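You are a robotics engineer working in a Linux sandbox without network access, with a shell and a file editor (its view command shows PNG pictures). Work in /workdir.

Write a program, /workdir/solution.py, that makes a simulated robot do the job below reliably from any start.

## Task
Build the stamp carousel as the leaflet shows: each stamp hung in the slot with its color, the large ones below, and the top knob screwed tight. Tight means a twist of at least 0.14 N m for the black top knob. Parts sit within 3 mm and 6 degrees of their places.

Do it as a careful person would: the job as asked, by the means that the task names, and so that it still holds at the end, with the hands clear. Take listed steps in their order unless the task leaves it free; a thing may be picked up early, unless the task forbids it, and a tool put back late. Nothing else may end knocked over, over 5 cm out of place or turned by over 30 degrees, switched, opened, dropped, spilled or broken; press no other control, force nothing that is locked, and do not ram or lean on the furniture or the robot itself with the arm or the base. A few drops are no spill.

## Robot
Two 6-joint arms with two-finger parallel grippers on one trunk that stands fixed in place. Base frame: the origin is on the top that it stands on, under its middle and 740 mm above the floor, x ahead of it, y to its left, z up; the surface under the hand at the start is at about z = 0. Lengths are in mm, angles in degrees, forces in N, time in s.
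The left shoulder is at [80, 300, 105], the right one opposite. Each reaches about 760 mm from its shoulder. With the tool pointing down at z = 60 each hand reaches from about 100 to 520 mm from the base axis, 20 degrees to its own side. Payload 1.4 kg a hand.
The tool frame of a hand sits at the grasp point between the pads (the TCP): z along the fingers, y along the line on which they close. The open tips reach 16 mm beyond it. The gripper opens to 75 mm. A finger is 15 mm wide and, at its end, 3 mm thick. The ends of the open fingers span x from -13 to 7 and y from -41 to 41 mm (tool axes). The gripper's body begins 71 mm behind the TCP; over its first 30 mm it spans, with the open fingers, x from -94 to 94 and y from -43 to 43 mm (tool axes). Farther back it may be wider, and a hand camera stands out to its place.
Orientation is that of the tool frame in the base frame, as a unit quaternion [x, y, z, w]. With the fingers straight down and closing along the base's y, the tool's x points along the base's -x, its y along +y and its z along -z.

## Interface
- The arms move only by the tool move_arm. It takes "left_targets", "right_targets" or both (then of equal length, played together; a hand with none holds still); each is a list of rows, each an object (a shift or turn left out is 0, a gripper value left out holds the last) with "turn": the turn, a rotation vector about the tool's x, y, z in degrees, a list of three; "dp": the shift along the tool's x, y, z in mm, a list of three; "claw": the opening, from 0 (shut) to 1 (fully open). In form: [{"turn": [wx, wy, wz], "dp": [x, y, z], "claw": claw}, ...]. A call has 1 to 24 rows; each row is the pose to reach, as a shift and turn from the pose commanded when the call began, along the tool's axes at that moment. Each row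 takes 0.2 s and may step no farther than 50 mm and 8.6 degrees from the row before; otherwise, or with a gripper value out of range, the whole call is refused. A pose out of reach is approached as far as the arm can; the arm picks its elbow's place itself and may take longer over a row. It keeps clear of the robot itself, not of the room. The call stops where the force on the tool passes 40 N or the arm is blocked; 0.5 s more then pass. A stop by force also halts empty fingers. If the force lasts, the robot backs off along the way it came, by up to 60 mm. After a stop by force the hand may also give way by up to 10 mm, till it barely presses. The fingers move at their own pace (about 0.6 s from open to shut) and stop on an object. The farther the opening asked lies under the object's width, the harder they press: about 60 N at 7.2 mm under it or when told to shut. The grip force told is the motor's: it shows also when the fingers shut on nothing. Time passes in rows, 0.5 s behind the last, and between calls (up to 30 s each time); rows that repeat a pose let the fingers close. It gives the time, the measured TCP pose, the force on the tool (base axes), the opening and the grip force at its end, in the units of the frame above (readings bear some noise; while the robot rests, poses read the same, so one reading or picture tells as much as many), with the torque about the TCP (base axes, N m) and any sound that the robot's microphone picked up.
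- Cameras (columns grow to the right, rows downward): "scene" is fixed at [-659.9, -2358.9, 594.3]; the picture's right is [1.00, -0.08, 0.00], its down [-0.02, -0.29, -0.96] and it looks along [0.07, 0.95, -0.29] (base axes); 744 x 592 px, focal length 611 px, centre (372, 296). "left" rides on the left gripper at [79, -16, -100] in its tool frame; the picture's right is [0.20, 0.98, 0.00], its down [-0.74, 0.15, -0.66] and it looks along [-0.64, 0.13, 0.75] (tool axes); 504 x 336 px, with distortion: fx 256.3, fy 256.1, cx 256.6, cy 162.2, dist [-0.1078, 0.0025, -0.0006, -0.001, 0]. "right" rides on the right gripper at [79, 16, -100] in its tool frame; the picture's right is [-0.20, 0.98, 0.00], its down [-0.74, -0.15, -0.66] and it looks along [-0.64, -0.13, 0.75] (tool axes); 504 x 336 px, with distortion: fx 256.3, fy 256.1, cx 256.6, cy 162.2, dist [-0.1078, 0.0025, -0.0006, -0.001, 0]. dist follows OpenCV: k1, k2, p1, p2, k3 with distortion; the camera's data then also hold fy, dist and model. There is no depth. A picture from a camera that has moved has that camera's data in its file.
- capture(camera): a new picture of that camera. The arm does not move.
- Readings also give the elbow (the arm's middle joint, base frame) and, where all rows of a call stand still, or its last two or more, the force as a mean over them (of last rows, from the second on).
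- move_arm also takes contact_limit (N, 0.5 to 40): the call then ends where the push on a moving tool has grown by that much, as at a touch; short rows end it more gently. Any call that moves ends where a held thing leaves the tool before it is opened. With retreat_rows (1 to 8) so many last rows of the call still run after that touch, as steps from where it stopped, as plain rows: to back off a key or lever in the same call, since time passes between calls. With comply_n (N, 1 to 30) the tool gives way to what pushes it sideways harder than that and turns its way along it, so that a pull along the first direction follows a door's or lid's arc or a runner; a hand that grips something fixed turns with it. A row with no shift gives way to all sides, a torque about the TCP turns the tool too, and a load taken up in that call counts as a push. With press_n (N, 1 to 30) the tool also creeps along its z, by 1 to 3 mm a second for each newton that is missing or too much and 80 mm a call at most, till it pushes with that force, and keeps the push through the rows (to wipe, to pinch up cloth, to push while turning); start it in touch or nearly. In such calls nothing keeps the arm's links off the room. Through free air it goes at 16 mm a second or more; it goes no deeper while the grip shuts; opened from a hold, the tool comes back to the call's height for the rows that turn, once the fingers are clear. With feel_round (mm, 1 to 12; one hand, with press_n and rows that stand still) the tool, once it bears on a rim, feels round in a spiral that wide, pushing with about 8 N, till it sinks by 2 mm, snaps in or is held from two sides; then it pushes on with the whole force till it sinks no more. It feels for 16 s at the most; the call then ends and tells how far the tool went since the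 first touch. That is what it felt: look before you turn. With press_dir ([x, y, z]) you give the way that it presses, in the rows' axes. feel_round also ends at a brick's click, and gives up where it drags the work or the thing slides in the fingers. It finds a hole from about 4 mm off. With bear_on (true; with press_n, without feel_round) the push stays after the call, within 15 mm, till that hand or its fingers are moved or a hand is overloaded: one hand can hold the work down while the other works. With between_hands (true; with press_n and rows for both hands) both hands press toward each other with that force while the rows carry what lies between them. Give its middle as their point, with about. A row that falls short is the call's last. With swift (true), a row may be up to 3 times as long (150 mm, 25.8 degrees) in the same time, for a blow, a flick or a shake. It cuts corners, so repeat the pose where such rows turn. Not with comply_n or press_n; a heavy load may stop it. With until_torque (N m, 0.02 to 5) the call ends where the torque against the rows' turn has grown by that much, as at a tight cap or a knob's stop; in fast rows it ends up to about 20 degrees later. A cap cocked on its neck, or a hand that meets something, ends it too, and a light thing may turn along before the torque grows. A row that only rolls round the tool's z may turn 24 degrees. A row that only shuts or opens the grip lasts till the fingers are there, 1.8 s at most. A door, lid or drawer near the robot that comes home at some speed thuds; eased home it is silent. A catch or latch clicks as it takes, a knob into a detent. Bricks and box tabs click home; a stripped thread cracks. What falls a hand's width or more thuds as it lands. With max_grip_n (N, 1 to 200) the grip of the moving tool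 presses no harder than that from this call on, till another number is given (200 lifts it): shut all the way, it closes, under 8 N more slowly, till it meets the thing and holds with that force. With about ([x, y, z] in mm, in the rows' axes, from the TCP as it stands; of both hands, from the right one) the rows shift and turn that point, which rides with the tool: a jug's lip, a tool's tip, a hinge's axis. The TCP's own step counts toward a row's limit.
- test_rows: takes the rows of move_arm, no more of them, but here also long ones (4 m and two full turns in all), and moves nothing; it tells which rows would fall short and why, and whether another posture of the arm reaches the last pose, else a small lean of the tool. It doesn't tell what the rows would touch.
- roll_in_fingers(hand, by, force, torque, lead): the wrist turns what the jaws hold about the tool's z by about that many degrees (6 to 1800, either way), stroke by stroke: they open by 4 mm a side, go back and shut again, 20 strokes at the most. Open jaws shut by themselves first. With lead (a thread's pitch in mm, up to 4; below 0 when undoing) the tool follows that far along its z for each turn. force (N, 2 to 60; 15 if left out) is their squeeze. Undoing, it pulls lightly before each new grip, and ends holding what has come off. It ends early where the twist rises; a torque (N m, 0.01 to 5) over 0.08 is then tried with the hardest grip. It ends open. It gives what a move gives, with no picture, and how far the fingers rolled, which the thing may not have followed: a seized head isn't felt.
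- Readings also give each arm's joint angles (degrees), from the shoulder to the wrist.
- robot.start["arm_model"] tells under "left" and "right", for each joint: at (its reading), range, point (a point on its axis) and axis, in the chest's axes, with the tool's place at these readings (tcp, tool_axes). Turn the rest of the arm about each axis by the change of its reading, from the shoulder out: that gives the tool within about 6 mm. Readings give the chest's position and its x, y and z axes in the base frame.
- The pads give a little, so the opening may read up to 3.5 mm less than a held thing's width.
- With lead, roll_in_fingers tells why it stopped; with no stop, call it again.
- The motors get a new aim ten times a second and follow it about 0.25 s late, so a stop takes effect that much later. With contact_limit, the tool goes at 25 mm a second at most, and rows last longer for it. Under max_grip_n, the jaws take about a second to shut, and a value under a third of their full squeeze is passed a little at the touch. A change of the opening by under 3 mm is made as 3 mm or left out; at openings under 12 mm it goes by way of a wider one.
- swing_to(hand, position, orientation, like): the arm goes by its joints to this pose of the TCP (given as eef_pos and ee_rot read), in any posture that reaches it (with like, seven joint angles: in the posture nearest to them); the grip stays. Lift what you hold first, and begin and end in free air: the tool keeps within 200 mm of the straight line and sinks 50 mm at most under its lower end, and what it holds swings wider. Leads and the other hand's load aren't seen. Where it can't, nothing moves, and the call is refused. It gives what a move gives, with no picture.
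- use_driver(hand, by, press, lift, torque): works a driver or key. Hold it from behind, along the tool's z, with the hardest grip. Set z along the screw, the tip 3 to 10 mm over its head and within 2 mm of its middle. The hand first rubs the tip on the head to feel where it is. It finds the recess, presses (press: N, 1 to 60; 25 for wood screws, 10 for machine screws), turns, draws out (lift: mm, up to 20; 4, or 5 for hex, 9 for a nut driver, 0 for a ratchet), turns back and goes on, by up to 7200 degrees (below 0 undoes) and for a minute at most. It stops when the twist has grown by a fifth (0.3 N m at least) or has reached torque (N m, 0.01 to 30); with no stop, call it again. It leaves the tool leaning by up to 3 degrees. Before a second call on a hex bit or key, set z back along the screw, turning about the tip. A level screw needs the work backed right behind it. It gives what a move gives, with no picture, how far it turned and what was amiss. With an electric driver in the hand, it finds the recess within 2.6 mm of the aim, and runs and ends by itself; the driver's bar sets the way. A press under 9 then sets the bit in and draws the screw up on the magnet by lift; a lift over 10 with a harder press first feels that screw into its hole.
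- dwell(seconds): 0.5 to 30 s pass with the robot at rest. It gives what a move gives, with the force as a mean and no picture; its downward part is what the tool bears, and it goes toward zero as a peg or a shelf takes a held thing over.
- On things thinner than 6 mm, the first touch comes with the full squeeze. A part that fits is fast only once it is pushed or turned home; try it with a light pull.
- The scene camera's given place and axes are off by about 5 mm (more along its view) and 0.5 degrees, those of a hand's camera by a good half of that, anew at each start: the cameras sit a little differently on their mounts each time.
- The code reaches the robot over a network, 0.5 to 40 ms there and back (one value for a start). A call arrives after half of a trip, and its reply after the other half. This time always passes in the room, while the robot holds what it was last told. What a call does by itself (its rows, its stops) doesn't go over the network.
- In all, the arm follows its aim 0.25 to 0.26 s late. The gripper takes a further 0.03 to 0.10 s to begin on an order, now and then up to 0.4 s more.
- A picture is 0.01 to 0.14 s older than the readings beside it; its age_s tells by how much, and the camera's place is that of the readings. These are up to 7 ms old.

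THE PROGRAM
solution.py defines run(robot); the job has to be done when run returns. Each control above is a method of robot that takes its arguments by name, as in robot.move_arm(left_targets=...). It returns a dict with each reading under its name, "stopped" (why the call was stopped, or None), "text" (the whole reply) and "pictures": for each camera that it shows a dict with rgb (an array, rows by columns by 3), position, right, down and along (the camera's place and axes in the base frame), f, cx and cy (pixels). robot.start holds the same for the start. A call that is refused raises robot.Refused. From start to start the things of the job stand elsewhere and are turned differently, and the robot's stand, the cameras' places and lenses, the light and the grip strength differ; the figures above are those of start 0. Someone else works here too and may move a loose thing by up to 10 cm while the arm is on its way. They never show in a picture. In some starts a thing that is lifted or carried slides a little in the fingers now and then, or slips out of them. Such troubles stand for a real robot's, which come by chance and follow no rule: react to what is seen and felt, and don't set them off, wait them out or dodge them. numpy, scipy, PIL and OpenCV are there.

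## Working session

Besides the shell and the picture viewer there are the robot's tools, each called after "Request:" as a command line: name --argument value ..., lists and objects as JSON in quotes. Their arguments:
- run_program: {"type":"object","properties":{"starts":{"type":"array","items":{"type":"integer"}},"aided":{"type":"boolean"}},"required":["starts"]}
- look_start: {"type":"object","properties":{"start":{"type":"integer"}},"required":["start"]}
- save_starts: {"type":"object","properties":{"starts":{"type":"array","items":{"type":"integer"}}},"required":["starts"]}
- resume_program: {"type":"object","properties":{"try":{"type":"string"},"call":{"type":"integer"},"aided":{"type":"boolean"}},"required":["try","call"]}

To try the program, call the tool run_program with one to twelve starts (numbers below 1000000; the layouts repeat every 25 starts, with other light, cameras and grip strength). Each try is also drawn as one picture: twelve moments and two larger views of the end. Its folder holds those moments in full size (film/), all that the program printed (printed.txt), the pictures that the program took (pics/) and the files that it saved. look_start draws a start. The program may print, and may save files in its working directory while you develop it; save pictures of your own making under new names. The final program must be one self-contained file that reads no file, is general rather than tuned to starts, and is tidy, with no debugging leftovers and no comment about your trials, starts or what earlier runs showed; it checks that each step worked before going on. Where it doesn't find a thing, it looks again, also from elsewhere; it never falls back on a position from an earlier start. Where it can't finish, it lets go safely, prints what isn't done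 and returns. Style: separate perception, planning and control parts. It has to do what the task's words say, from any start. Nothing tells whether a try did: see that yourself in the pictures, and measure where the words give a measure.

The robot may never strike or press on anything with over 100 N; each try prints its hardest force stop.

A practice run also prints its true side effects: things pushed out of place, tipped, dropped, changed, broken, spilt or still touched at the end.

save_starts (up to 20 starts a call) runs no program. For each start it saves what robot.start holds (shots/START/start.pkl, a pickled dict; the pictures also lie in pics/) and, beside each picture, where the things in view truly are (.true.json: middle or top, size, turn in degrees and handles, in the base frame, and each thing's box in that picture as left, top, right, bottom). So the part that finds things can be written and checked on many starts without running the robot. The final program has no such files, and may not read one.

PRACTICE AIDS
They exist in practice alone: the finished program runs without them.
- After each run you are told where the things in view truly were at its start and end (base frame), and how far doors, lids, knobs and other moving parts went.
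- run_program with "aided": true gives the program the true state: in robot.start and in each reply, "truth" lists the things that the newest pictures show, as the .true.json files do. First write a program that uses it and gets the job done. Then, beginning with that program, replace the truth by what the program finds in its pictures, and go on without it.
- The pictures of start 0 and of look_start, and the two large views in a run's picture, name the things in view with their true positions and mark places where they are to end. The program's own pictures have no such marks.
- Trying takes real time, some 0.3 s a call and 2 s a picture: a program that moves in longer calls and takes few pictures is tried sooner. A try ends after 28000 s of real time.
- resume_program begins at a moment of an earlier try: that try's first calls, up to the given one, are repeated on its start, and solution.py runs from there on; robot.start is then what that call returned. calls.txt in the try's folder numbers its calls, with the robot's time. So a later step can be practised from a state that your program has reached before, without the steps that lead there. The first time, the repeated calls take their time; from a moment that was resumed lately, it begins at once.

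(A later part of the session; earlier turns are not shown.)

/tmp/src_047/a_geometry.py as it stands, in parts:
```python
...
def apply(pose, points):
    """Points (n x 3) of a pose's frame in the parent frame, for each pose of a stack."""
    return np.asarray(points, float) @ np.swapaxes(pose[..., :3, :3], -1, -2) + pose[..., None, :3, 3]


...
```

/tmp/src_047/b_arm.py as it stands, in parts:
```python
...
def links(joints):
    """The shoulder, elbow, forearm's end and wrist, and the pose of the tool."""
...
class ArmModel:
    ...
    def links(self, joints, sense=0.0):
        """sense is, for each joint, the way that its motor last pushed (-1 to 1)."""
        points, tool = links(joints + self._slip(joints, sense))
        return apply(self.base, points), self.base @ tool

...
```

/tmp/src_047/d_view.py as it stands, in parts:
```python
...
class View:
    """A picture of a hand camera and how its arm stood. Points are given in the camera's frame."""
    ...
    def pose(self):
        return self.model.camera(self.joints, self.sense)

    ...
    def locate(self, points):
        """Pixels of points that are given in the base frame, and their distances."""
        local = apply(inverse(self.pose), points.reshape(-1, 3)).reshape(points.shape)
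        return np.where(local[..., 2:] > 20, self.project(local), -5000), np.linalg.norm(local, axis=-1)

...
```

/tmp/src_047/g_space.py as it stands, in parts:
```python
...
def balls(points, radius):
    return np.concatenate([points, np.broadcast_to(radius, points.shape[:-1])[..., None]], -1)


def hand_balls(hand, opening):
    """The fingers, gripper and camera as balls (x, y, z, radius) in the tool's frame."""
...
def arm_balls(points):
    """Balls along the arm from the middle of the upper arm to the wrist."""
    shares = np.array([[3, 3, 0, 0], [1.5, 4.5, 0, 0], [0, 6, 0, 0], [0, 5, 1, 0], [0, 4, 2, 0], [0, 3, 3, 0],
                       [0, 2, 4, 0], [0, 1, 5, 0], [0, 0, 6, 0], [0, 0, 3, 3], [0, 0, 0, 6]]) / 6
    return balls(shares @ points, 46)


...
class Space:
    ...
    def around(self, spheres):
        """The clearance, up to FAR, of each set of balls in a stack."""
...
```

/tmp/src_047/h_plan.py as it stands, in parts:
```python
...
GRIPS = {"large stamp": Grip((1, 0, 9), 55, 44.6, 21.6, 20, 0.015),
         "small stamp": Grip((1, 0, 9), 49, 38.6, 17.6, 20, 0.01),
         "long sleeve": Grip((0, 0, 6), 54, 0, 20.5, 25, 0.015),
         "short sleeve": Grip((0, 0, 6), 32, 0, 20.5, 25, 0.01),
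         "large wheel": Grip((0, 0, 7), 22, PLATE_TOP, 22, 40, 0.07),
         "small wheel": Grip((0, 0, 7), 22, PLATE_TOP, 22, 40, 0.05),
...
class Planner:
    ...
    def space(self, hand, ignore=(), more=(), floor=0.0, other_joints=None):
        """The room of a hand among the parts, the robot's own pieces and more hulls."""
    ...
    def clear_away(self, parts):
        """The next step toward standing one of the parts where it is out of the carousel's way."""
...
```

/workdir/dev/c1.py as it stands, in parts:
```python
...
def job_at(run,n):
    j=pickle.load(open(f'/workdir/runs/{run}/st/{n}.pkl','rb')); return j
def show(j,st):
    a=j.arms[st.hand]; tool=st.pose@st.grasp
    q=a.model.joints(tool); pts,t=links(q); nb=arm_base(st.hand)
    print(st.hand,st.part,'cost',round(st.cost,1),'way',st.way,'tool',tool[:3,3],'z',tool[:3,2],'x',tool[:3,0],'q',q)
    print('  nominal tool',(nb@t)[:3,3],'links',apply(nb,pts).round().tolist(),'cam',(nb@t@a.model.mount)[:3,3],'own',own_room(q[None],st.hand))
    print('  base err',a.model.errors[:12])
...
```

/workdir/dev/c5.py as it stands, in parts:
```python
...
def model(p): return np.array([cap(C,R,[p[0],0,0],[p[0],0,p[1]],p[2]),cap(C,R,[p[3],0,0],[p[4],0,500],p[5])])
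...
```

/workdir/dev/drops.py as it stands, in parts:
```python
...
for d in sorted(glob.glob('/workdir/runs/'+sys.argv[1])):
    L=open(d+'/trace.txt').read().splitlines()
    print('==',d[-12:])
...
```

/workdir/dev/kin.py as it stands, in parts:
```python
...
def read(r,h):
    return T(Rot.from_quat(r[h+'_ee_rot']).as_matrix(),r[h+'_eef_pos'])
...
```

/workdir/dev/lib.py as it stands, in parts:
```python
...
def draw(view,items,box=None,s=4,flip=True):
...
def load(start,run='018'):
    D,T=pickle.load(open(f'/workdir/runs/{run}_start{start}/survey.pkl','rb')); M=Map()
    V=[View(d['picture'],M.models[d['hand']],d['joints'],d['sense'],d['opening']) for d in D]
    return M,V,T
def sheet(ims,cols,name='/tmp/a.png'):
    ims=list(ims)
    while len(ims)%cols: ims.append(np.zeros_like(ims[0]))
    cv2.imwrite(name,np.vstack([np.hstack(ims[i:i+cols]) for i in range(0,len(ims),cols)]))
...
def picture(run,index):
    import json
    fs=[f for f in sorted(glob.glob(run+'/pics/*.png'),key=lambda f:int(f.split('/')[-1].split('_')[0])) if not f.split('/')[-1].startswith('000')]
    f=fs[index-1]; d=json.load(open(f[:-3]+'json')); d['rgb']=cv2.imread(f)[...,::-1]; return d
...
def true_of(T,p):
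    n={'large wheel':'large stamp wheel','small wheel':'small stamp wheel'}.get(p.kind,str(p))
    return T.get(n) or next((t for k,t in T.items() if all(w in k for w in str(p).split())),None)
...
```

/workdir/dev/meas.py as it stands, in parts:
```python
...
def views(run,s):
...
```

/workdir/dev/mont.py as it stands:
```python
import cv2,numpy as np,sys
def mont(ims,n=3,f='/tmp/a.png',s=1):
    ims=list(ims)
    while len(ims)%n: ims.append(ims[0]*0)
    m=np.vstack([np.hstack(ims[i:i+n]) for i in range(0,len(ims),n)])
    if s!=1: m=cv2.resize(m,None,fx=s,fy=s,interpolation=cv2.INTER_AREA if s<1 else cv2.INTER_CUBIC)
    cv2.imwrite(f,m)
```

Request:
run_program --starts '[300,301,302,303,304,305,306,307]'

```text
start 300: the program ran to its end; ended at 1691 s after 858 calls; force stops 0; side effects: none; picture: runs/048_start300/film.png
truly, at the start (base frame, mm): long wooden sleeve middle [277.0, -287.0, 33.0], turned -9.0 degrees; large stamp wheel middle [438.0, 73.0, 15.0], turned -72.0 degrees; large red stamp middle [288.0, -59.0, 32.0], turned 160.0 degrees; large yellow stamp middle [213.0, 30.0, 32.0], turned 156.0 degrees; large purple stamp middle [283.0, 103.0, 32.0], turned -103.0 degrees; large green stamp middle [375.0, 272.0, 32.0], turned -136.0 degrees; large pink stamp middle [245.0, 157.0, 32.0], turned -7.0 degrees; large orange stamp middle [161.0, 132.0, 32.0], turned -164.0 degrees; short wooden sleeve middle [456.0, -121.0, 23.0], turned 109.0 degrees; small stamp wheel middle [419.0, -390.0, 15.0], turned 91.0 degrees; small black stamp middle [218.0, -483.0, 29.0], turned -131.0 degrees; small orange stamp middle [378.0, -497.0, 29.0], turned -32.0 degrees; small red stamp middle [228.0, -353.0, 29.0], turned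 -9.0 degrees; small blue stamp middle [469.0, -272.0, 29.0], turned 21.0 degrees; small yellow stamp middle [181.0, -372.0, 29.0], turned 177.0 degrees; black top knob middle [324.0, -280.0, 15.0], turned -4.0 degrees
truly, at the end (base frame, mm): long wooden sleeve middle [331.0, -160.0, 51.0], turned 31.0 degrees; large stamp wheel middle [331.0, -159.0, 98.0], turned 142.0 degrees; large red stamp middle [275.0, -117.0, 75.0], turned -127.0 degrees; large blue stamp middle [262.0, -167.0, 75.0], turned -83.0 degrees; large yellow stamp middle [288.0, -213.0, 75.0], turned -37.0 degrees; large purple stamp middle [339.0, -228.0, 75.0], turned 8.0 degrees; large green stamp middle [386.0, -201.0, 75.0], turned 53.0 degrees; large pink stamp middle [399.0, -150.0, 75.0], turned 98.0 degrees; large teal stamp middle [373.0, -104.0, 75.0], turned 143.0 degrees; large orange stamp middle [323.0, -90.0, 75.0], turned -173.0 degrees; short wooden sleeve middle [331.0, -159.0, 136.0], turned 97.0 degrees; small stamp wheel middle [330.0, -159.0, 173.0], turned 64.0 degrees; small black stamp middle [352.0, -113.0, 153.0], turned 155.0 degrees; small orange stamp middle [302.0, -116.0, 153.0], turned -146.0 degrees; small green stamp middle [279.0, -164.0, 153.0], turned -86.0 degrees; small red stamp middle [307.0, -205.0, 153.0], turned -26.0 degrees
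The carousel is built and its knob is tight.

start 301: the program ran to its end; ended at 1890 s after 1016 calls; force stops 0; side effects: none; picture: runs/048_start301/film.png
truly, at the start (base frame, mm): long wooden sleeve middle [399.0, 21.0, 33.0], turned 35.0 degrees; large stamp wheel middle [395.0, 345.0, 15.0], turned -85.0 degrees; large red stamp middle [121.0, 417.0, 32.0], turned 127.0 degrees; large blue stamp middle [361.0, 571.0, 32.0], turned -74.0 degrees; large yellow stamp middle [280.0, -64.0, 32.0], turned 68.0 degrees; large purple stamp middle [234.0, 300.0, 32.0], turned -46.0 degrees; large pink stamp middle [375.0, 504.0, 32.0], turned 77.0 degrees; large teal stamp middle [216.0, -74.0, 32.0], turned 139.0 degrees; large orange stamp middle [131.0, 175.0, 32.0], turned -74.0 degrees; short wooden sleeve middle [491.0, 216.0, 23.0], turned 70.0 degrees; small stamp wheel middle [402.0, -100.0, 15.0], turned -17.0 degrees; small black stamp middle [68.0, 127.0, 29.0], turned -157.0 degrees; small orange stamp middle [106.0, -112.0, 29.0], turned -84.0 degrees; small green stamp middle [241.0, 98.0, 29.0], turned 117.0 degrees; small red stamp middle [244.0, -3.0, 29.0], turned -15.0 degrees; small blue stamp middle [288.0, 36.0, 29.0], turned -68.0 degrees
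truly, at the end (base frame, mm): large stamp wheel middle [333.0, 140.0, 98.0], turned -86.0 degrees; large red stamp middle [338.0, 71.0, 75.0], turned 5.0 degrees; large green stamp middle [327.0, 210.0, 75.0], turned -175.0 degrees; large pink stamp middle [280.0, 185.0, 75.0], turned -130.0 degrees; large teal stamp middle [265.0, 135.0, 75.0], turned -85.0 degrees; large orange stamp middle [288.0, 88.0, 75.0], turned -40.0 degrees; small stamp wheel middle [333.0, 141.0, 173.0], turned 83.0 degrees; small black stamp middle [339.0, 192.0, 153.0], turned 174.0 degrees; small orange stamp middle [292.0, 172.0, 153.0], turned -126.0 degrees; small green stamp middle [286.0, 121.0, 153.0], turned -68.0 degrees; small red stamp middle [327.0, 90.0, 153.0], turned -4.0 degrees; small blue stamp middle [375.0, 111.0, 153.0], turned 55.0 degrees; brass collar middle [333.0, 141.0, 192.0], turned -149.0 degrees; black top knob middle [333.0, 141.0, 212.0], turned -131.0 degrees; yellow tab card middle [297.0, -382.0, 14.0], turned 0.0 degrees; green tab card middle [297.0, -296.0, 14.0], turned 0.0 degrees
Trying again: row 8 (row 8: the arm can't take that pose from this posture; short by 16.0 mm and 3.0 degrees).
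The carousel is built and its knob is tight.

start 302: the program ran to its end; ended at 1948 s after 974 calls; force stops 0; side effects: none; picture: runs/048_start302/film.png
truly, at the start (base frame, mm): long wooden sleeve middle [476.0, -91.0, 33.0], turned -72.0 degrees; large stamp wheel middle [418.0, 87.0, 15.0], turned -61.0 degrees; large red stamp middle [202.0, 120.0, 32.0], turned -40.0 degrees; large blue stamp middle [287.0, 244.0, 32.0], turned -133.0 degrees; large yellow stamp middle [193.0, 195.0, 32.0], turned 139.0 degrees; large purple stamp middle [360.0, 257.0, 32.0], turned 30.0 degrees; short wooden sleeve middle [306.0, -420.0, 23.0], turned 98.0 degrees; small stamp wheel middle [450.0, -395.0, 15.0], turned -70.0 degrees; small black stamp middle [303.0, -279.0, 29.0], turned 1.0 degrees; small orange stamp middle [217.0, -438.0, 29.0], turned -146.0 degrees; small green stamp middle [379.0, -275.0, 29.0], turned -148.0 degrees; small red stamp middle [432.0, -105.0, 29.0], turned 9.0 degrees; small blue stamp middle [258.0, -523.0, 29.0], turned 25.0 degrees; small yellow stamp middle [428.0, -243.0, 29.0], turned -115.0 degrees; brass collar middle [234.0, -388.0, 4.0], turned 50.0 degrees; black top knob middle [187.0, -305.0, 15.0], turned -82.0 degrees
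truly, at the end (base frame, mm): long wooden sleeve middle [334.0, -160.0, 51.0], turned -167.0 degrees; large stamp wheel middle [333.0, -159.0, 98.0], turned 34.0 degrees; large red stamp middle [392.0, -121.0, 75.0], turned 123.0 degrees; large blue stamp middle [347.0, -92.0, 75.0], turned 169.0 degrees; large yellow stamp middle [294.0, -102.0, 75.0], turned -145.0 degrees; large purple stamp middle [266.0, -145.0, 75.0], turned -100.0 degrees; large green stamp middle [275.0, -199.0, 75.0], turned -57.0 degrees; large pink stamp middle [320.0, -228.0, 75.0], turned -12.0 degrees; large teal stamp middle [373.0, -217.0, 75.0], turned 32.0 degrees; large orange stamp middle [402.0, -172.0, 75.0], turned 80.0 degrees; short wooden sleeve middle [334.0, -160.0, 136.0], turned 119.0 degrees; small stamp wheel middle [334.0, -160.0, 173.0], turned -141.0 degrees; small black stamp middle [294.0, -192.0, 153.0], turned -51.0 degrees; small orange stamp middle [342.0, -210.0, 153.0], turned 10.0 degrees; small green stamp middle [382.0, -177.0, 153.0], turned 69.0 degrees; small red stamp middle [374.0, -127.0, 153.0], turned 130.0 degrees
Trying again: the large orange stamp is not where it was.
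Trying again: row 3 (row 3: joint 4 at its end (1 is at the shoulder); short by 28.0 mm and 3.0 degrees).
The carousel is built and its knob is tight.

start 303: the program ran to its end; ended at 2230 s after 1151 calls; force stops 0; side effects: none; picture: runs/048_start303/film.png
truly, at the start (base frame, mm): long wooden sleeve middle [462.0, 149.0, 33.0], turned 68.0 degrees; large stamp wheel middle [424.0, 380.0, 15.0], turned -82.0 degrees; large blue stamp middle [204.0, 440.0, 32.0], turned 66.0 degrees; large yellow stamp middle [301.0, 26.0, 32.0], turned -92.0 degrees; large purple stamp middle [105.0, 473.0, 32.0], turned -73.0 degrees; large green stamp middle [164.0, 152.0, 32.0], turned 4.0 degrees; large pink stamp middle [274.0, 565.0, 32.0], turned 101.0 degrees; large teal stamp middle [214.0, 81.0, 32.0], turned -81.0 degrees; large orange stamp middle [183.0, 330.0, 32.0], turned 102.0 degrees; short wooden sleeve middle [221.0, 10.0, 23.0], turned -107.0 degrees; small stamp wheel middle [415.0, -24.0, 15.0], turned 82.0 degrees; small orange stamp middle [315.0, -164.0, 29.0], turned 161.0 degrees; small green stamp middle [110.0, -44.0, 29.0], turned -28.0 degrees; small red stamp middle [150.0, 23.0, 29.0], turned -152.0 degrees; small blue stamp middle [416.0, -177.0, 29.0], turned 11.0 degrees; small yellow stamp middle [453.0, 237.0, 29.0], turned -151.0 degrees
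truly, at the end (base frame, mm): long wooden sleeve middle [335.0, 144.0, 51.0], turned 105.0 degrees; large stamp wheel middle [336.0, 143.0, 98.0], turned 176.0 degrees; large red stamp middle [267.0, 149.0, 75.0], turned -93.0 degrees; large blue stamp middle [283.0, 99.0, 75.0], turned -50.0 degrees; large yellow stamp middle [330.0, 75.0, 75.0], turned -6.0 degrees; large teal stamp middle [342.0, 213.0, 75.0], turned 176.0 degrees; large orange stamp middle [290.0, 195.0, 75.0], turned -139.0 degrees; small stamp wheel middle [335.0, 144.0, 173.0], turned -101.0 degrees; small black stamp middle [326.0, 93.0, 153.0], turned -12.0 degrees; small orange stamp middle [374.0, 109.0, 153.0], turned 50.0 degrees; small red stamp middle [345.0, 194.0, 153.0], turned 169.0 degrees; small blue stamp middle [294.0, 178.0, 153.0], turned -130.0 degrees; small yellow stamp middle [287.0, 128.0, 153.0], turned -72.0 degrees; brass collar middle [335.0, 143.0, 192.0], turned -65.0 degrees; black top knob middle [335.0, 143.0, 212.0], turned -85.0 degrees; yellow tab card middle [297.0, -382.0, 14.0], turned 0.0 degrees
Trying again: the large yellow stamp is not where it was.
Trying again: stopped in row 6 (left hand): the held thing left the tool; the commanded pose is now the measured one.
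Trying again: the large orange stamp is not where it was.
Trying again: the hand would come too near the robot's body.
The carousel is built and its knob is tight.

start 304: the program ran to its end; ended at 1760 s after 878 calls; force stops 0; side effects: none; picture: runs/048_start304/film.png
truly, at the start (base frame, mm): long wooden sleeve middle [462.0, -169.0, 33.0], turned 41.0 degrees; large stamp wheel middle [421.0, 36.0, 15.0], turned 179.0 degrees; large red stamp middle [288.0, -16.0, 32.0], turned -158.0 degrees; large blue stamp middle [205.0, 187.0, 32.0], turned 130.0 degrees; large yellow stamp middle [472.0, 219.0, 32.0], turned 43.0 degrees; large green stamp middle [127.0, -124.0, 32.0], turned -118.0 degrees; large pink stamp middle [370.0, 310.0, 32.0], turned 166.0 degrees; large teal stamp middle [196.0, 100.0, 32.0], turned 152.0 degrees; short wooden sleeve middle [244.0, -234.0, 23.0], turned -19.0 degrees; small stamp wheel middle [402.0, -424.0, 15.0], turned 90.0 degrees; small black stamp middle [208.0, -412.0, 29.0], turned 29.0 degrees; small orange stamp middle [195.0, -229.0, 29.0], turned 113.0 degrees; small green stamp middle [170.0, -367.0, 29.0], turned 18.0 degrees; small blue stamp middle [227.0, -331.0, 29.0], turned 176.0 degrees; small yellow stamp middle [400.0, -309.0, 29.0], turned -18.0 degrees; brass collar middle [481.0, -100.0, 4.0], turned -100.0 degrees
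truly, at the end (base frame, mm): long wooden sleeve middle [333.0, -160.0, 51.0], turned 46.0 degrees; large stamp wheel middle [334.0, -160.0, 98.0], turned 76.0 degrees; large red stamp middle [350.0, -93.0, 75.0], turned 167.0 degrees; large blue stamp middle [298.0, -101.0, 75.0], turned -148.0 degrees; large yellow stamp middle [266.0, -143.0, 75.0], turned -105.0 degrees; large purple stamp middle [275.0, -196.0, 75.0], turned -59.0 degrees; large green stamp middle [317.0, -227.0, 75.0], turned -13.0 degrees; large pink stamp middle [369.0, -220.0, 75.0], turned 32.0 degrees; large teal stamp middle [401.0, -177.0, 75.0], turned 77.0 degrees; large orange stamp middle [394.0, -125.0, 75.0], turned 122.0 degrees; short wooden sleeve middle [334.0, -160.0, 136.0], turned -37.0 degrees; small stamp wheel middle [333.0, -160.0, 173.0], turned -7.0 degrees; small black stamp middle [383.0, -166.0, 153.0], turned 83.0 degrees; small orange stamp middle [363.0, -119.0, 153.0], turned 144.0 degrees; small green stamp middle [312.0, -112.0, 153.0], turned -158.0 degrees; small red stamp middle [280.0, -152.0, 153.0], turned -97.0 degrees
Trying again: the collar is not where it was.
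The carousel is built and its knob is tight.

start 305: the program ran to its end; ended at 1903 s after 970 calls; force stops 0; side effects: none; picture: runs/048_start305/film.png
truly, at the start (base frame, mm): long wooden sleeve middle [170.0, -74.0, 33.0], turned -162.0 degrees; large stamp wheel middle [433.0, 225.0, 15.0], turned -92.0 degrees; large red stamp middle [183.0, 35.0, 32.0], turned -171.0 degrees; large blue stamp middle [11.0, 94.0, 32.0], turned -118.0 degrees; large yellow stamp middle [353.0, 85.0, 32.0], turned -11.0 degrees; large purple stamp middle [257.0, 192.0, 32.0], turned -160.0 degrees; large green stamp middle [249.0, 273.0, 32.0], turned -137.0 degrees; large pink stamp middle [142.0, 271.0, 32.0], turned 175.0 degrees; large orange stamp middle [255.0, 103.0, 32.0], turned 157.0 degrees; small stamp wheel middle [419.0, -278.0, 15.0], turned -95.0 degrees; small black stamp middle [332.0, -133.0, 29.0], turned -37.0 degrees; small orange stamp middle [271.0, -167.0, 29.0], turned 105.0 degrees; small green stamp middle [139.0, -149.0, 29.0], turned -114.0 degrees; small red stamp middle [85.0, -140.0, 29.0], turned 107.0 degrees; small blue stamp middle [453.0, 31.0, 29.0], turned -171.0 degrees; small yellow stamp middle [98.0, -38.0, 29.0], turned -73.0 degrees
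truly, at the end (base frame, mm): large stamp wheel middle [333.0, -11.0, 98.0], turned -177.0 degrees; large red stamp middle [264.0, -14.0, 75.0], turned -88.0 degrees; large blue stamp middle [287.0, -63.0, 75.0], turned -43.0 degrees; large yellow stamp middle [335.0, -80.0, 75.0], turned 3.0 degrees; large purple stamp middle [384.0, -58.0, 75.0], turned 47.0 degrees; large green stamp middle [403.0, -8.0, 75.0], turned 92.0 degrees; large pink stamp middle [380.0, 40.0, 75.0], turned 138.0 degrees; large teal stamp middle [330.0, 59.0, 75.0], turned -178.0 degrees; large orange stamp middle [283.0, 36.0, 75.0], turned -132.0 degrees; short wooden sleeve middle [333.0, -11.0, 136.0], turned 161.0 degrees; small stamp wheel middle [333.0, -11.0, 173.0], turned -114.0 degrees; small black stamp middle [312.0, -58.0, 153.0], turned -23.0 degrees; small orange stamp middle [363.0, -54.0, 153.0], turned 36.0 degrees; small green stamp middle [384.0, -6.0, 153.0], turned 95.0 degrees; small red stamp middle [354.0, 35.0, 153.0], turned 155.0 degrees; small blue stamp middle [302.0, 30.0, 153.0], turned -144.0 degrees
Trying again: row 1 (row 1: the arm would meet the robot's body; short by 10.0 mm and 2.0 degrees).
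Trying again: the hand would come too near the robot's body.
Trying again: the hand would come too near the robot's body.
Trying again: the fingers did not get round the small orange stamp.
Trying again: the wheel is not to be seen.
The carousel is built and its knob is tight.

start 306: the program ran to its end; ended at 2142 s after 1260 calls; force stops 0; side effects: none; picture: runs/048_start306/film.png
truly, at the start (base frame, mm): long wooden sleeve middle [389.0, -147.0, 33.0], turned -24.0 degrees; large stamp wheel middle [454.0, 260.0, 15.0], turned -80.0 degrees; large red stamp middle [286.0, 144.0, 32.0], turned 24.0 degrees; large blue stamp middle [277.0, 347.0, 32.0], turned 88.0 degrees; large purple stamp middle [188.0, 199.0, 32.0], turned 134.0 degrees; large green stamp middle [417.0, 412.0, 32.0], turned 13.0 degrees; large orange stamp middle [215.0, 81.0, 32.0], turned -63.0 degrees; short wooden sleeve middle [460.0, 92.0, 23.0], turned 71.0 degrees; small stamp wheel middle [454.0, -294.0, 15.0], turned -5.0 degrees; small black stamp middle [226.0, -165.0, 29.0], turned 141.0 degrees; small orange stamp middle [486.0, -47.0, 29.0], turned -144.0 degrees; small green stamp middle [140.0, -298.0, 29.0], turned -172.0 degrees; small red stamp middle [279.0, -108.0, 29.0], turned 112.0 degrees; small blue stamp middle [159.0, -49.0, 29.0], turned -54.0 degrees; small yellow stamp middle [340.0, -104.0, 29.0], turned -54.0 degrees; black top knob middle [341.0, -303.0, 15.0], turned -49.0 degrees
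truly, at the end (base frame, mm): long wooden sleeve middle [332.0, -8.0, 51.0], turned -1.0 degrees; large stamp wheel middle [333.0, -8.0, 98.0], turned -17.0 degrees; large red stamp middle [398.0, -30.0, 75.0], turned 72.0 degrees; large blue stamp middle [394.0, 24.0, 75.0], turned 117.0 degrees; large yellow stamp middle [354.0, 58.0, 75.0], turned 163.0 degrees; large purple stamp middle [301.0, 53.0, 75.0], turned -151.0 degrees; large green stamp middle [266.0, 12.0, 75.0], turned -109.0 degrees; large teal stamp middle [311.0, -74.0, 75.0], turned -18.0 degrees; large orange stamp middle [364.0, -70.0, 75.0], turned 27.0 degrees; short wooden sleeve middle [333.0, -8.0, 136.0], turned 78.0 degrees; small stamp wheel middle [333.0, -9.0, 173.0], turned 97.0 degrees; small black stamp middle [327.0, 42.0, 153.0], turned -174.0 degrees; small orange stamp middle [287.0, 12.0, 153.0], turned -113.0 degrees; small green stamp middle [291.0, -39.0, 153.0], turned -54.0 degrees; small red stamp middle [338.0, -59.0, 153.0], turned 6.0 degrees; small blue stamp middle [380.0, -30.0, 153.0], turned 68.0 degrees
Trying again: row 18 (row 18: the arm can't take that pose from this posture; short by 16.0 mm and 3.0 degrees).
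Trying again: the hand would come too near the robot's body.
Trying again: the hand would come too near the robot's body.
The carousel is built and its knob is tight.

start 307: the program ran to its end; ended at 1621 s after 828 calls; force stops 0; side effects: none; picture: runs/048_start307/film.png
truly, at the start (base frame, mm): long wooden sleeve middle [513.0, 421.0, 33.0], turned 117.0 degrees; large stamp wheel middle [407.0, 865.0, 15.0], turned 88.0 degrees; large red stamp middle [365.0, 667.0, 32.0], turned -15.0 degrees; large blue stamp middle [156.0, 401.0, 32.0], turned 75.0 degrees; large yellow stamp middle [218.0, 611.0, 32.0], turned -89.0 degrees; large purple stamp middle [67.0, 616.0, 32.0], turned 124.0 degrees; large green stamp middle [72.0, 744.0, 32.0], turned -13.0 degrees; large pink stamp middle [285.0, 593.0, 32.0], turned -148.0 degrees; large teal stamp middle [365.0, 540.0, 32.0], turned -120.0 degrees; large orange stamp middle [215.0, 475.0, 32.0], turned 100.0 degrees; short wooden sleeve middle [431.0, 680.0, 23.0], turned -49.0 degrees; small stamp wheel middle [328.0, 275.0, 15.0], turned -89.0 degrees; small black stamp middle [153.0, 179.0, 29.0], turned -65.0 degrees; small orange stamp middle [359.0, 140.0, 29.0], turned -162.0 degrees; small green stamp middle [190.0, 319.0, 29.0], turned -11.0 degrees; small red stamp middle [510.0, 377.0, 29.0], turned 81.0 degrees
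truly, at the end (base frame, mm): long wooden sleeve middle [330.0, 434.0, 51.0], turned 52.0 degrees; large stamp wheel middle [330.0, 435.0, 98.0], turned 137.0 degrees; large red stamp middle [280.0, 483.0, 75.0], turned -133.0 degrees; large blue stamp middle [261.0, 432.0, 75.0], turned -87.0 degrees; large yellow stamp middle [282.0, 385.0, 75.0], turned -43.0 degrees; large purple stamp middle [333.0, 366.0, 75.0], turned 1.0 degrees; large green stamp middle [380.0, 388.0, 75.0], turned 46.0 degrees; large orange stamp middle [328.0, 504.0, 75.0], turned -180.0 degrees; small stamp wheel middle [330.0, 435.0, 173.0], turned 82.0 degrees; small orange stamp middle [289.0, 465.0, 153.0], turned -131.0 degrees; small green stamp middle [283.0, 416.0, 153.0], turned -67.0 degrees; small red stamp middle [324.0, 383.0, 153.0], turned -11.0 degrees; small blue stamp middle [371.0, 404.0, 153.0], turned 51.0 degrees; small yellow stamp middle [379.0, 455.0, 153.0], turned 112.0 degrees; brass collar middle [330.0, 434.0, 192.0], turned 88.0 degrees; black top knob middle [330.0, 435.0, 212.0], turned 62.0 degrees
Trying again: the fingers did not get round the large wheel.
Trying again: row 13 (row 13: the arm can't take that pose from this posture; short by 13.0 mm and 3.0 degrees).
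The carousel is built and its knob is tight.
```

View /workdir/runs/048_start303/film.png

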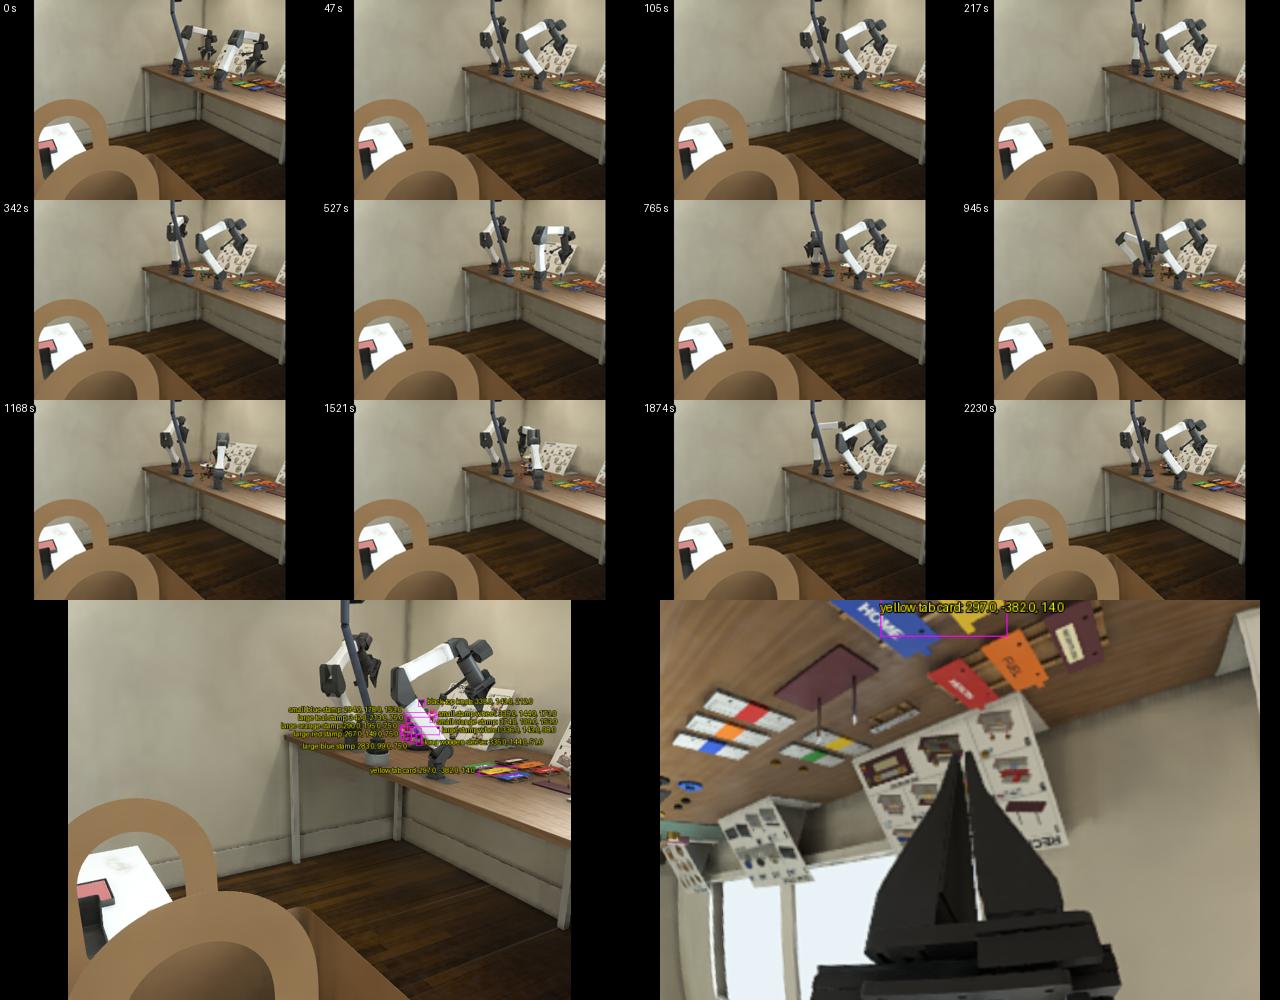

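```bash
cd /workdir && cp solution.py /tmp/solution_048.py && cat dev/lib.py && cat dev/c1.py | head -30
```

```text
import glob,pickle,os,sys
import numpy as np
np.set_printoptions(precision=2,suppress=True,linewidth=170)
for _f in sorted(glob.glob('/workdir/src/[a-y]_*.py')): exec(compile(open(_f).read(),_f,'exec'))
from mont import mont
def draw(view,items,box=None,s=4,flip=True):
    im=np.clip((view.rgb[...,::-1]/255)**.8*255,0,255).astype(np.uint8)
    if box is None: x0,y0,w,h=0,0,504,336
    else: x0,y0,w,h=[int(b) for b in box]
    im=cv2.warpAffine(im,np.array([[s,0,-x0*s],[0,s,-y0*s]],float),(int(w*s),int(h*s)),flags=cv2.INTER_CUBIC)
    for shape,pose,col in items:
        for p in outline(view,shape,pose).pixels:
            cv2.circle(im,tuple(np.rint((p-[x0,y0])*s*16).astype(int)),16 if s>2 else 6,col,-1,cv2.LINE_AA,4)
    return cv2.rotate(im,cv2.ROTATE_180) if flip else im
def around(view,shape,pose,size=330,pad=10):
    p=np.concatenate([view.project(apply(pose,s.points)) for s in shape.solids+shape.marks]); c=(p.min(0)+p.max(0))/2; w=int((p.max(0)-p.min(0)).max()+2*pad)
    return cv2.resize(draw(view,[(shape,pose,(255,255,0))],(c[0]-w/2,c[1]-w/2,w,w),size/w),(size,size))
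def load(start,run='018'):
    D,T=pickle.load(open(f'/workdir/runs/{run}_start{start}/survey.pkl','rb')); M=Map()
    V=[View(d['picture'],M.models[d['hand']],d['joints'],d['sense'],d['opening']) for d in D]
    return M,V,T
def sheet(ims,cols,name='/tmp/a.png'):
    ims=list(ims)
    while len(ims)%cols: ims.append(np.zeros_like(ims[0]))
    cv2.imwrite(name,np.vstack([np.hstack(ims[i:i+cols]) for i in range(0,len(ims),cols)]))
class _Rec: pass
sys.modules['sol']=sys.modules[__name__]
def picture(run,index):
    import json
    fs=[f for f in sorted(glob.glob(run+'/pics/*.png'),key=lambda f:int(f.split('/')[-1].split('_')[0])) if not f.split('/')[-1].startswith('000')]
    f=fs[index-1]; d=json.load(open(f[:-3]+'json')); d['rgb']=cv2.imread(f)[...,::-1]; return d
def records(pattern,names=None):
    for run in sorted(glob.glob(f'/workdir/runs/{pattern}')):
        if not os.path.exists(run+'/rec.pkl'): continue
        f=open(run+'/rec.pkl','rb')
        while True:
            try: name,index,hand,joints,sense,opening,S,k,flag,truth=pickle.load(f)
            except EOFError: break
            if names and name not in names: continue
            for q in S.parts: q.shape=SHAPES[q.kind]
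            yield dict(run=run,name=name,index=index,S=S,part=S.parts[k],flag=flag,truth=truth,view=lambda a=(run,index),b=(S.map.models[hand],joints,sense,opening):View(picture(*a),*b))
def true_of(T,p):
    n={'large wheel':'large stamp wheel','small wheel':'small stamp wheel'}.get(p.kind,str(p))
    return T.get(n) or next((t for k,t in T.items() if all(w in k for w in str(p).split())),None)
def views_of(run, models):
    f = open(run + '/views.pkl', 'rb'); out = []
    while True:
        try: index, hand, joints, sense, opening, truth = pickle.load(f)
        except EOFError: return out
        if index: pic = picture(run, index)
        else:
            import json; pic = json.load(open(f'{run}/pics/000_{hand}.json')); pic['rgb'] = cv2.imread(f'{run}/pics/000_{hand}.png')[..., ::-1]
        v = View(pic, models[hand], joints, sense, opening); v.truth, v.index = truth, index; out.append(v)
from lib import *
def job_at(run,n):
    j=pickle.load(open(f'/workdir/runs/{run}/st/{n}.pkl','rb')); return j
def show(j,st):
    a=j.arms[st.hand]; tool=st.pose@st.grasp
    q=a.model.joints(tool); pts,t=links(q); nb=arm_base(st.hand)
    print(st.hand,st.part,'cost',round(st.cost,1),'way',st.way,'tool',tool[:3,3],'z',tool[:3,2],'x',tool[:3,0],'q',q)
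    print('  nominal tool',(nb@t)[:3,3],'links',apply(nb,pts).round().tolist(),'cam',(nb@t@a.model.mount)[:3,3],'own',own_room(q[None],st.hand))
    print('  base err',a.model.errors[:12])
if __name__=='__main__':
    j=job_at('034_start203',798); show(j,j.planner.thread([j.scene.one('knob')]))
    j=job_at('034_start204',370); show(j,j.planner.hang([s for s in j.scene.all_of('large stamp') if not s.fitted]))
    for n in sorted(int(f[:-4]) for f in os.listdir('/workdir/runs/034_start203/st')):
        if n in range(255,266) or n in range(445,473) or n in range(560,575):
            j=job_at('034_start203',n); k='large stamp' if n<500 else 'small stamp'
            st=j.planner.hang([s for s in j.scene.all_of(k) if not s.fitted]); print(n,st.action)
            if st.action=='take': show(j,st)
```

```bash
cd /workdir/dev && cat > r1.py <<'E'
from c1 import *
import re
def cases(pattern='047*'):
    for run in sorted(glob.glob('/workdir/runs/'+pattern)):
        L=open(run+'/trace.txt').read().splitlines()
        for i,l in enumerate(L):
            m=re.match(r'\[(\d+) p(\d+) .*SEARCH (.*)',l)
            if not m or not any(('DROP '+m.group(3)) in x for x in L[max(0,i-6):i]): continue
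            n,p,name=int(m.group(1)),int(m.group(2)),m.group(3); idx=[]
            for l2 in L[i+1:]:
                m2=re.match(r'\[(\d+) p(\d+) \d+s\] +(.*)',l2)
                if m2.group(3).startswith('refind '+name):
                    idx.append(int(m2.group(2)))
                    if ' True ' in l2: break
                if m2.group(3).startswith(('TAKE','TROUBLE','SEARCH')): break
            yield run,n,name,sorted(set(idx))[:7]
def truths(run):
    f=open(run+'/views.pkl','rb'); out={}
    while True:
        try: r=pickle.load(f); out[r[0]]=r
        except EOFError: return out
def setup(run,n,name,idx):
    j=job_at(os.path.basename(run),n); S=j.scene; part=next(p for p in S.parts if str(p)==name); R=truths(run)
    V=[]
    for i in idx:
        _,hand,joints,sense,opening,T=R[i]; v=View(picture(run,i),S.map.models[hand],joints,sense,opening); v.index=i; v.truth=T; V.append(v)
    before=true_of(R[idx[0]-1][5],part); t=None
    for i in range(idx[0],max(R)+1):
        t=true_of(R[i][5],part)
        if t and t!=before and t['centre'][2]<40: break
    offs=[p.pose[:2,3]-np.array(true_of(R[idx[0]][5],p)['centre'][:2]) for p in S.parts if p.resting and p.kind!='foot' and true_of(R[idx[0]][5],p)]
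    return j,part,V,t,np.median(offs,0) if offs else np.zeros(2)
if __name__=='__main__':
    rows=[]
    for run,n,name,idx in cases():
        if len(idx)<3: continue
        j,part,V,t,off=setup(run,n,name,idx)
        print(run[-3:],n,name,idx,'from',part.pose[:2,3].round(),'true',t['centre'],t.get('tilt'),t['yaw'],'off',off.round())
        row=[]
        for v in V:
            px,d=v.locate(np.array([t['centre']],float)+[*off,0]); w=int(np.clip(130*256/d[0],50,200))
            im=draw(v,[],(px[0,0]-w/2,px[0,1]-w/2,w,w),170/w); im=cv2.resize(im,(170,170))
            cv2.putText(im,f'{run[-3:]} {v.index} d{d[0]:.0f}',(2,12),0,.45,(0,255,255)); row.append(im)
        rows+=row+[np.zeros((170,170,3),np.uint8)]*(7-len(row))
    sheet(rows,7)
    print(t)
E
python3 r1.py
```

```text
250 317 large teal stamp [82, 83, 84, 85, 86, 87, 88] from [153.  41.] true [186.0, -9.0, 11.0] 89 26.0 off [3. 2.]
251 309 large teal stamp [78, 79, 80] from [213. -94.] true [318.0, -163.0, 11.0] 89 8.0 off [ 1. -2.]
251 818 small black stamp [186, 187, 188, 189, 190, 191] from [ 49. 129.] true [12.0, 166.0, 9.0] 88 -138.0 off [ -6. -14.]
252 190 large teal stamp [51, 52, 53, 54, 55, 56] from [148. -54.] true [122.0, -133.0, 11.0] 89 117.0 off [-2. -2.]
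255 223 large teal stamp [61, 62, 63, 64, 65, 66, 67] from [ 96. 147.] true [8.0, 184.0, 16.0] 103 89.0 off [-12.  -0.]
257 125 large teal stamp [35, 36, 37, 38, 39, 40] from [343. 527.] true [285.0, 511.0, 11.0] 89 -39.0 off [-12.   3.]
257 835 small green stamp [195, 196, 197, 198, 199, 200] from [197. 334.] true [142.0, 379.0, 9.0] 88 77.0 off [-12.   1.]
259 231 large red stamp [60, 61, 62, 63, 64, 65, 66] from [464. 221.] true [520.0, 238.0, 19.0] 92 -166.0 off [-4.  1.]
259 319 large teal stamp [89, 90, 91, 92, 93, 94, 95] from [312. 247.] true [227.0, 219.0, 11.0] 89 100.0 off [-4.  1.]
260 306 large teal stamp [76, 77, 78] from [289. 347.] true [421.0, 199.0, 11.0] 89 -51.0 off [-2. -6.]
{'name': 'large teal stamp', 'centre': [421.0, 199.0, 11.0], 'size': [38.0, 23.0, 64.0], 'yaw': -51.0, 'tilt': 89, 'foot_top_z': [-1.0, 24.0]}
```

View /tmp/a.png

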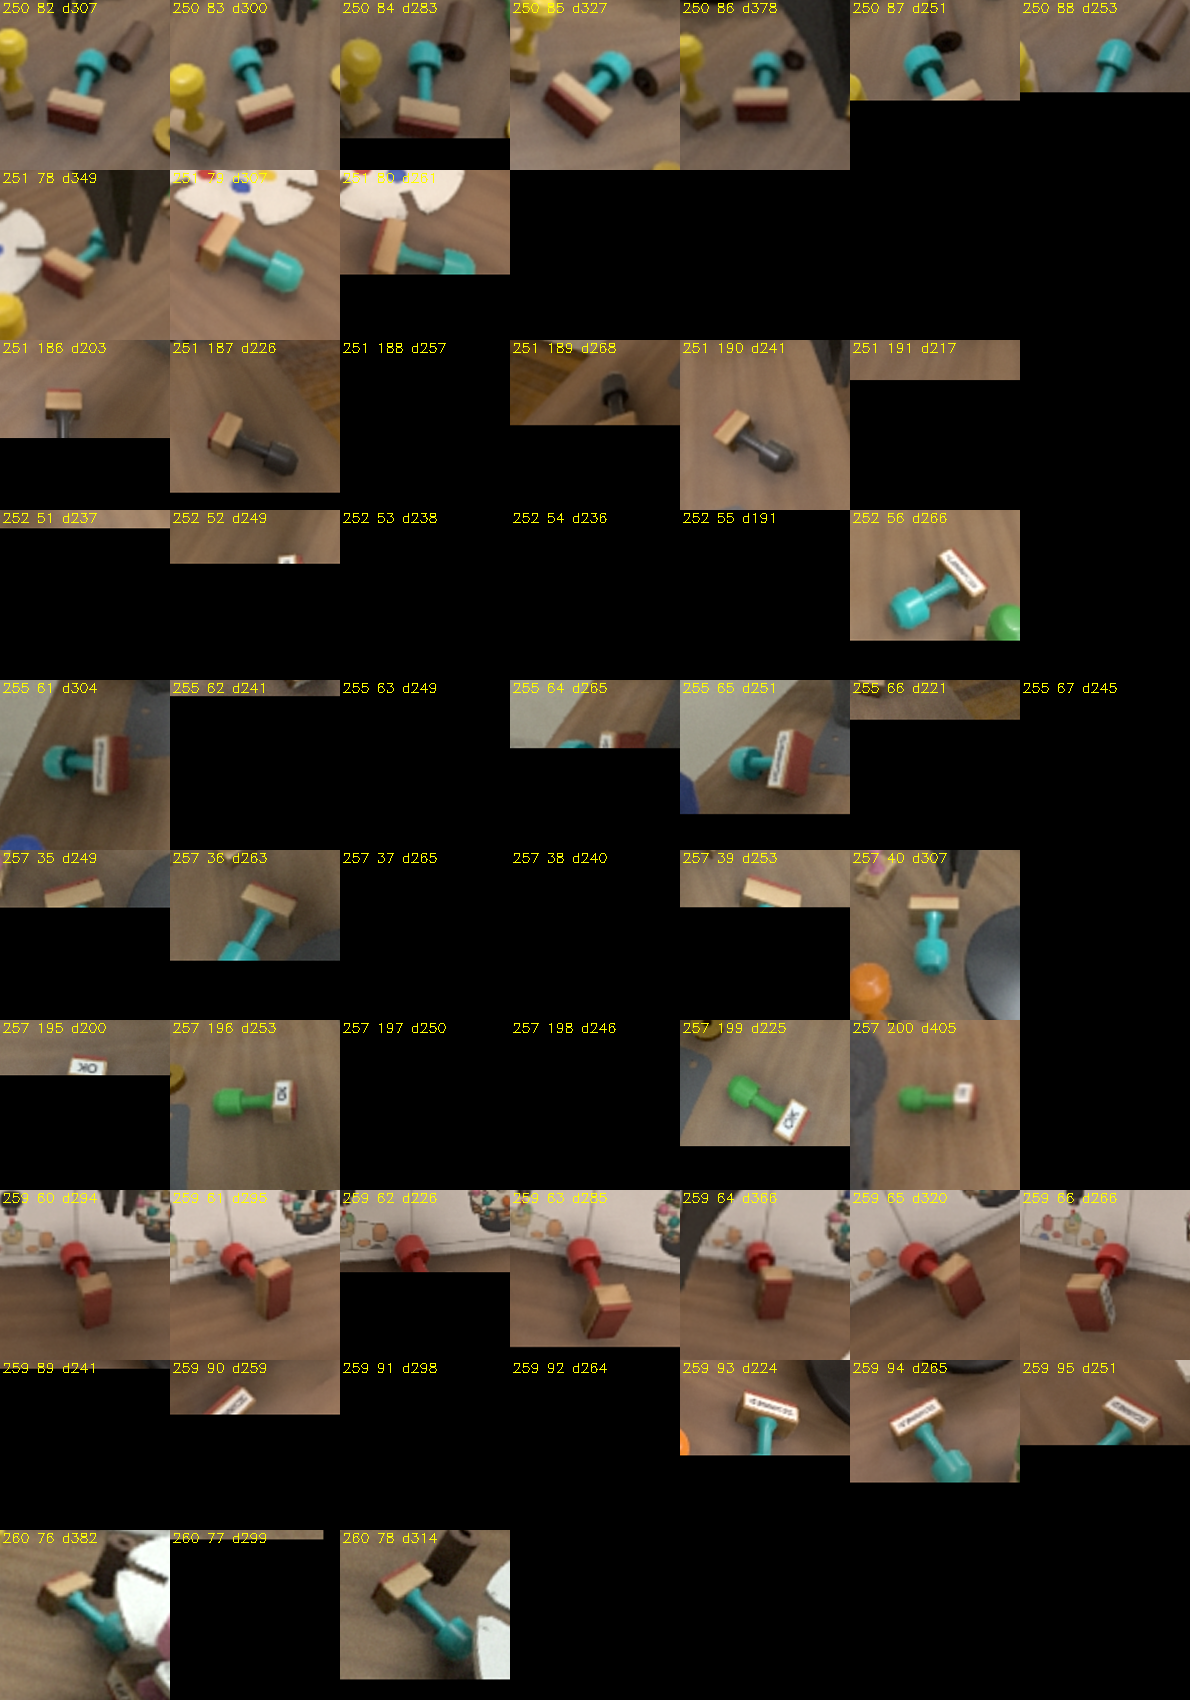

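```bash
cd /workdir/dev && grep -h "did not get round" ../runs/04[1-7]*/trace.txt | sed 's/.*round//' | sort | uniq -c; grep -l "forearm\|blocked" ../runs/04*/calls.txt ../runs/04*/trace.txt ../runs/048*/printed.txt 2>/dev/null; grep -n "TAKE left large teal" ../runs/047_start259/trace.txt | head -3; grep -n "TAKE left short" ../runs/047_start251/trace.txt | head -9;  cat > r2.py <<'E'
from c1 import *
def report(run,n,name):
    j=job_at(run,n); p=next(q for q in j.scene.parts if str(q)==name); st=j.planner.clear_away([p]); show(j,st)
    a=j.arms[st.hand]; sp=j.planner.space(st.hand,[p]); q=a.model.joints(st.pose@st.grasp); pts,tool=a.model.links(q)
    ab=arm_balls(pts); print('  post',j.scene.pose[:2,3],'fitted',[str(x) for x in j.scene.parts if x.fitted][-3:],'part',p.pose[:3,3],p.pose[:3,2])
    print('  arm clear',np.array([sp.around(b[None,None])[0] for b in ab]),'z',ab[:,2].round())
    hb=hand_balls(st.hand,GRIPS[p.kind].opening); H=balls(apply(tool,hb[:,:3]),hb[:,3]); c=np.array([sp.around(b[None,None])[0] for b in H]); k=c.argmin()
    print('  hand clear',c.min(),hb[k],H[k],'lowest',(H[:,2]-H[:,3]).min())
if __name__=='__main__':
    report('047_start257',856,'small green stamp')
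    import sys
    for a in sys.argv[1:]: r,n,name=a.split(':'); report(r,int(n),name)
E
ls ../runs/047_start259/st | sort -n | tr '\n' ' ' | cut -c1-400
```

```text
     14  the large teal stamp
      6  the short sleeve
     17  the small green stamp
../runs/047_start257/trace.txt
100:[307 p86 641s] TAKE left large teal stamp cost 0.8 tilt 12 way 0 ang 0.0 [306.5 276.2   0. ]
139:[416 p120 918s] TAKE left large teal stamp cost 12.4 tilt -73 way 0 ang 0.0 [254.  225.2  10.1]
142:[424 p121 938s] TAKE left large teal stamp cost 13.9 tilt -73 way 0 ang 0.0 [254.1 225.2  10.1]
278:[559 p134 1129s] TAKE left short sleeve cost 0.1 tilt 33 way 0 ang 0.0 [492.1 212.7   0. ]
288:[573 p137 1151s] TAKE left short sleeve cost 13.5 tilt 118 way 0 ang 0.0 [510.5 156.6  11. ]
291:[581 p138 1172s] TAKE left short sleeve cost 14.1 tilt -105 way 0 ang 0.0 [510.5 156.6  11. ]
300:[592 p141 1200s] TAKE left short sleeve cost 9.9 tilt 52 way 0 ang 0.0 [517.1 112.4  11. ]
303:[601 p142 1223s] TAKE left short sleeve cost 10.1 tilt -48 way 0 ang 0.0 [517.1 112.4  11. ]
306:[610 p143 1247s] TAKE left short sleeve cost 10.9 tilt 52 way 0 ang 0.0 [517.4 112.5  11. ]
309:[619 p144 1269s] TAKE left short sleeve cost 11.6 tilt -48 way 0 ang 0.0 [517.5 112.6  11. ]
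312:[628 p145 1292s] TAKE left short sleeve cost 13.2 tilt 52 way 0 ang 0.0 [517.8 112.6  11. ]
101.pkl 110.pkl 128.pkl 139.pkl 144.pkl 153.pkl 162.pkl 172.pkl 182.pkl 191.pkl 205.pkl 208.pkl 214.pkl 220.pkl 231.pkl 307.pkl 319.pkl 396.pkl 405.pkl 416.pkl 424.pkl 432.pkl 440.pkl 448.pkl 456.pkl 464.pkl 472.pkl 480.pkl 488.pkl 496.pkl 504.pkl 512.pkl 520.pkl 528.pkl 538.pkl 548.pkl 558.pkl 568.pkl 579.pkl 590.pkl 610.pkl 620.pkl 634.pkl 643.pkl 654.pkl 729.pkl 
```

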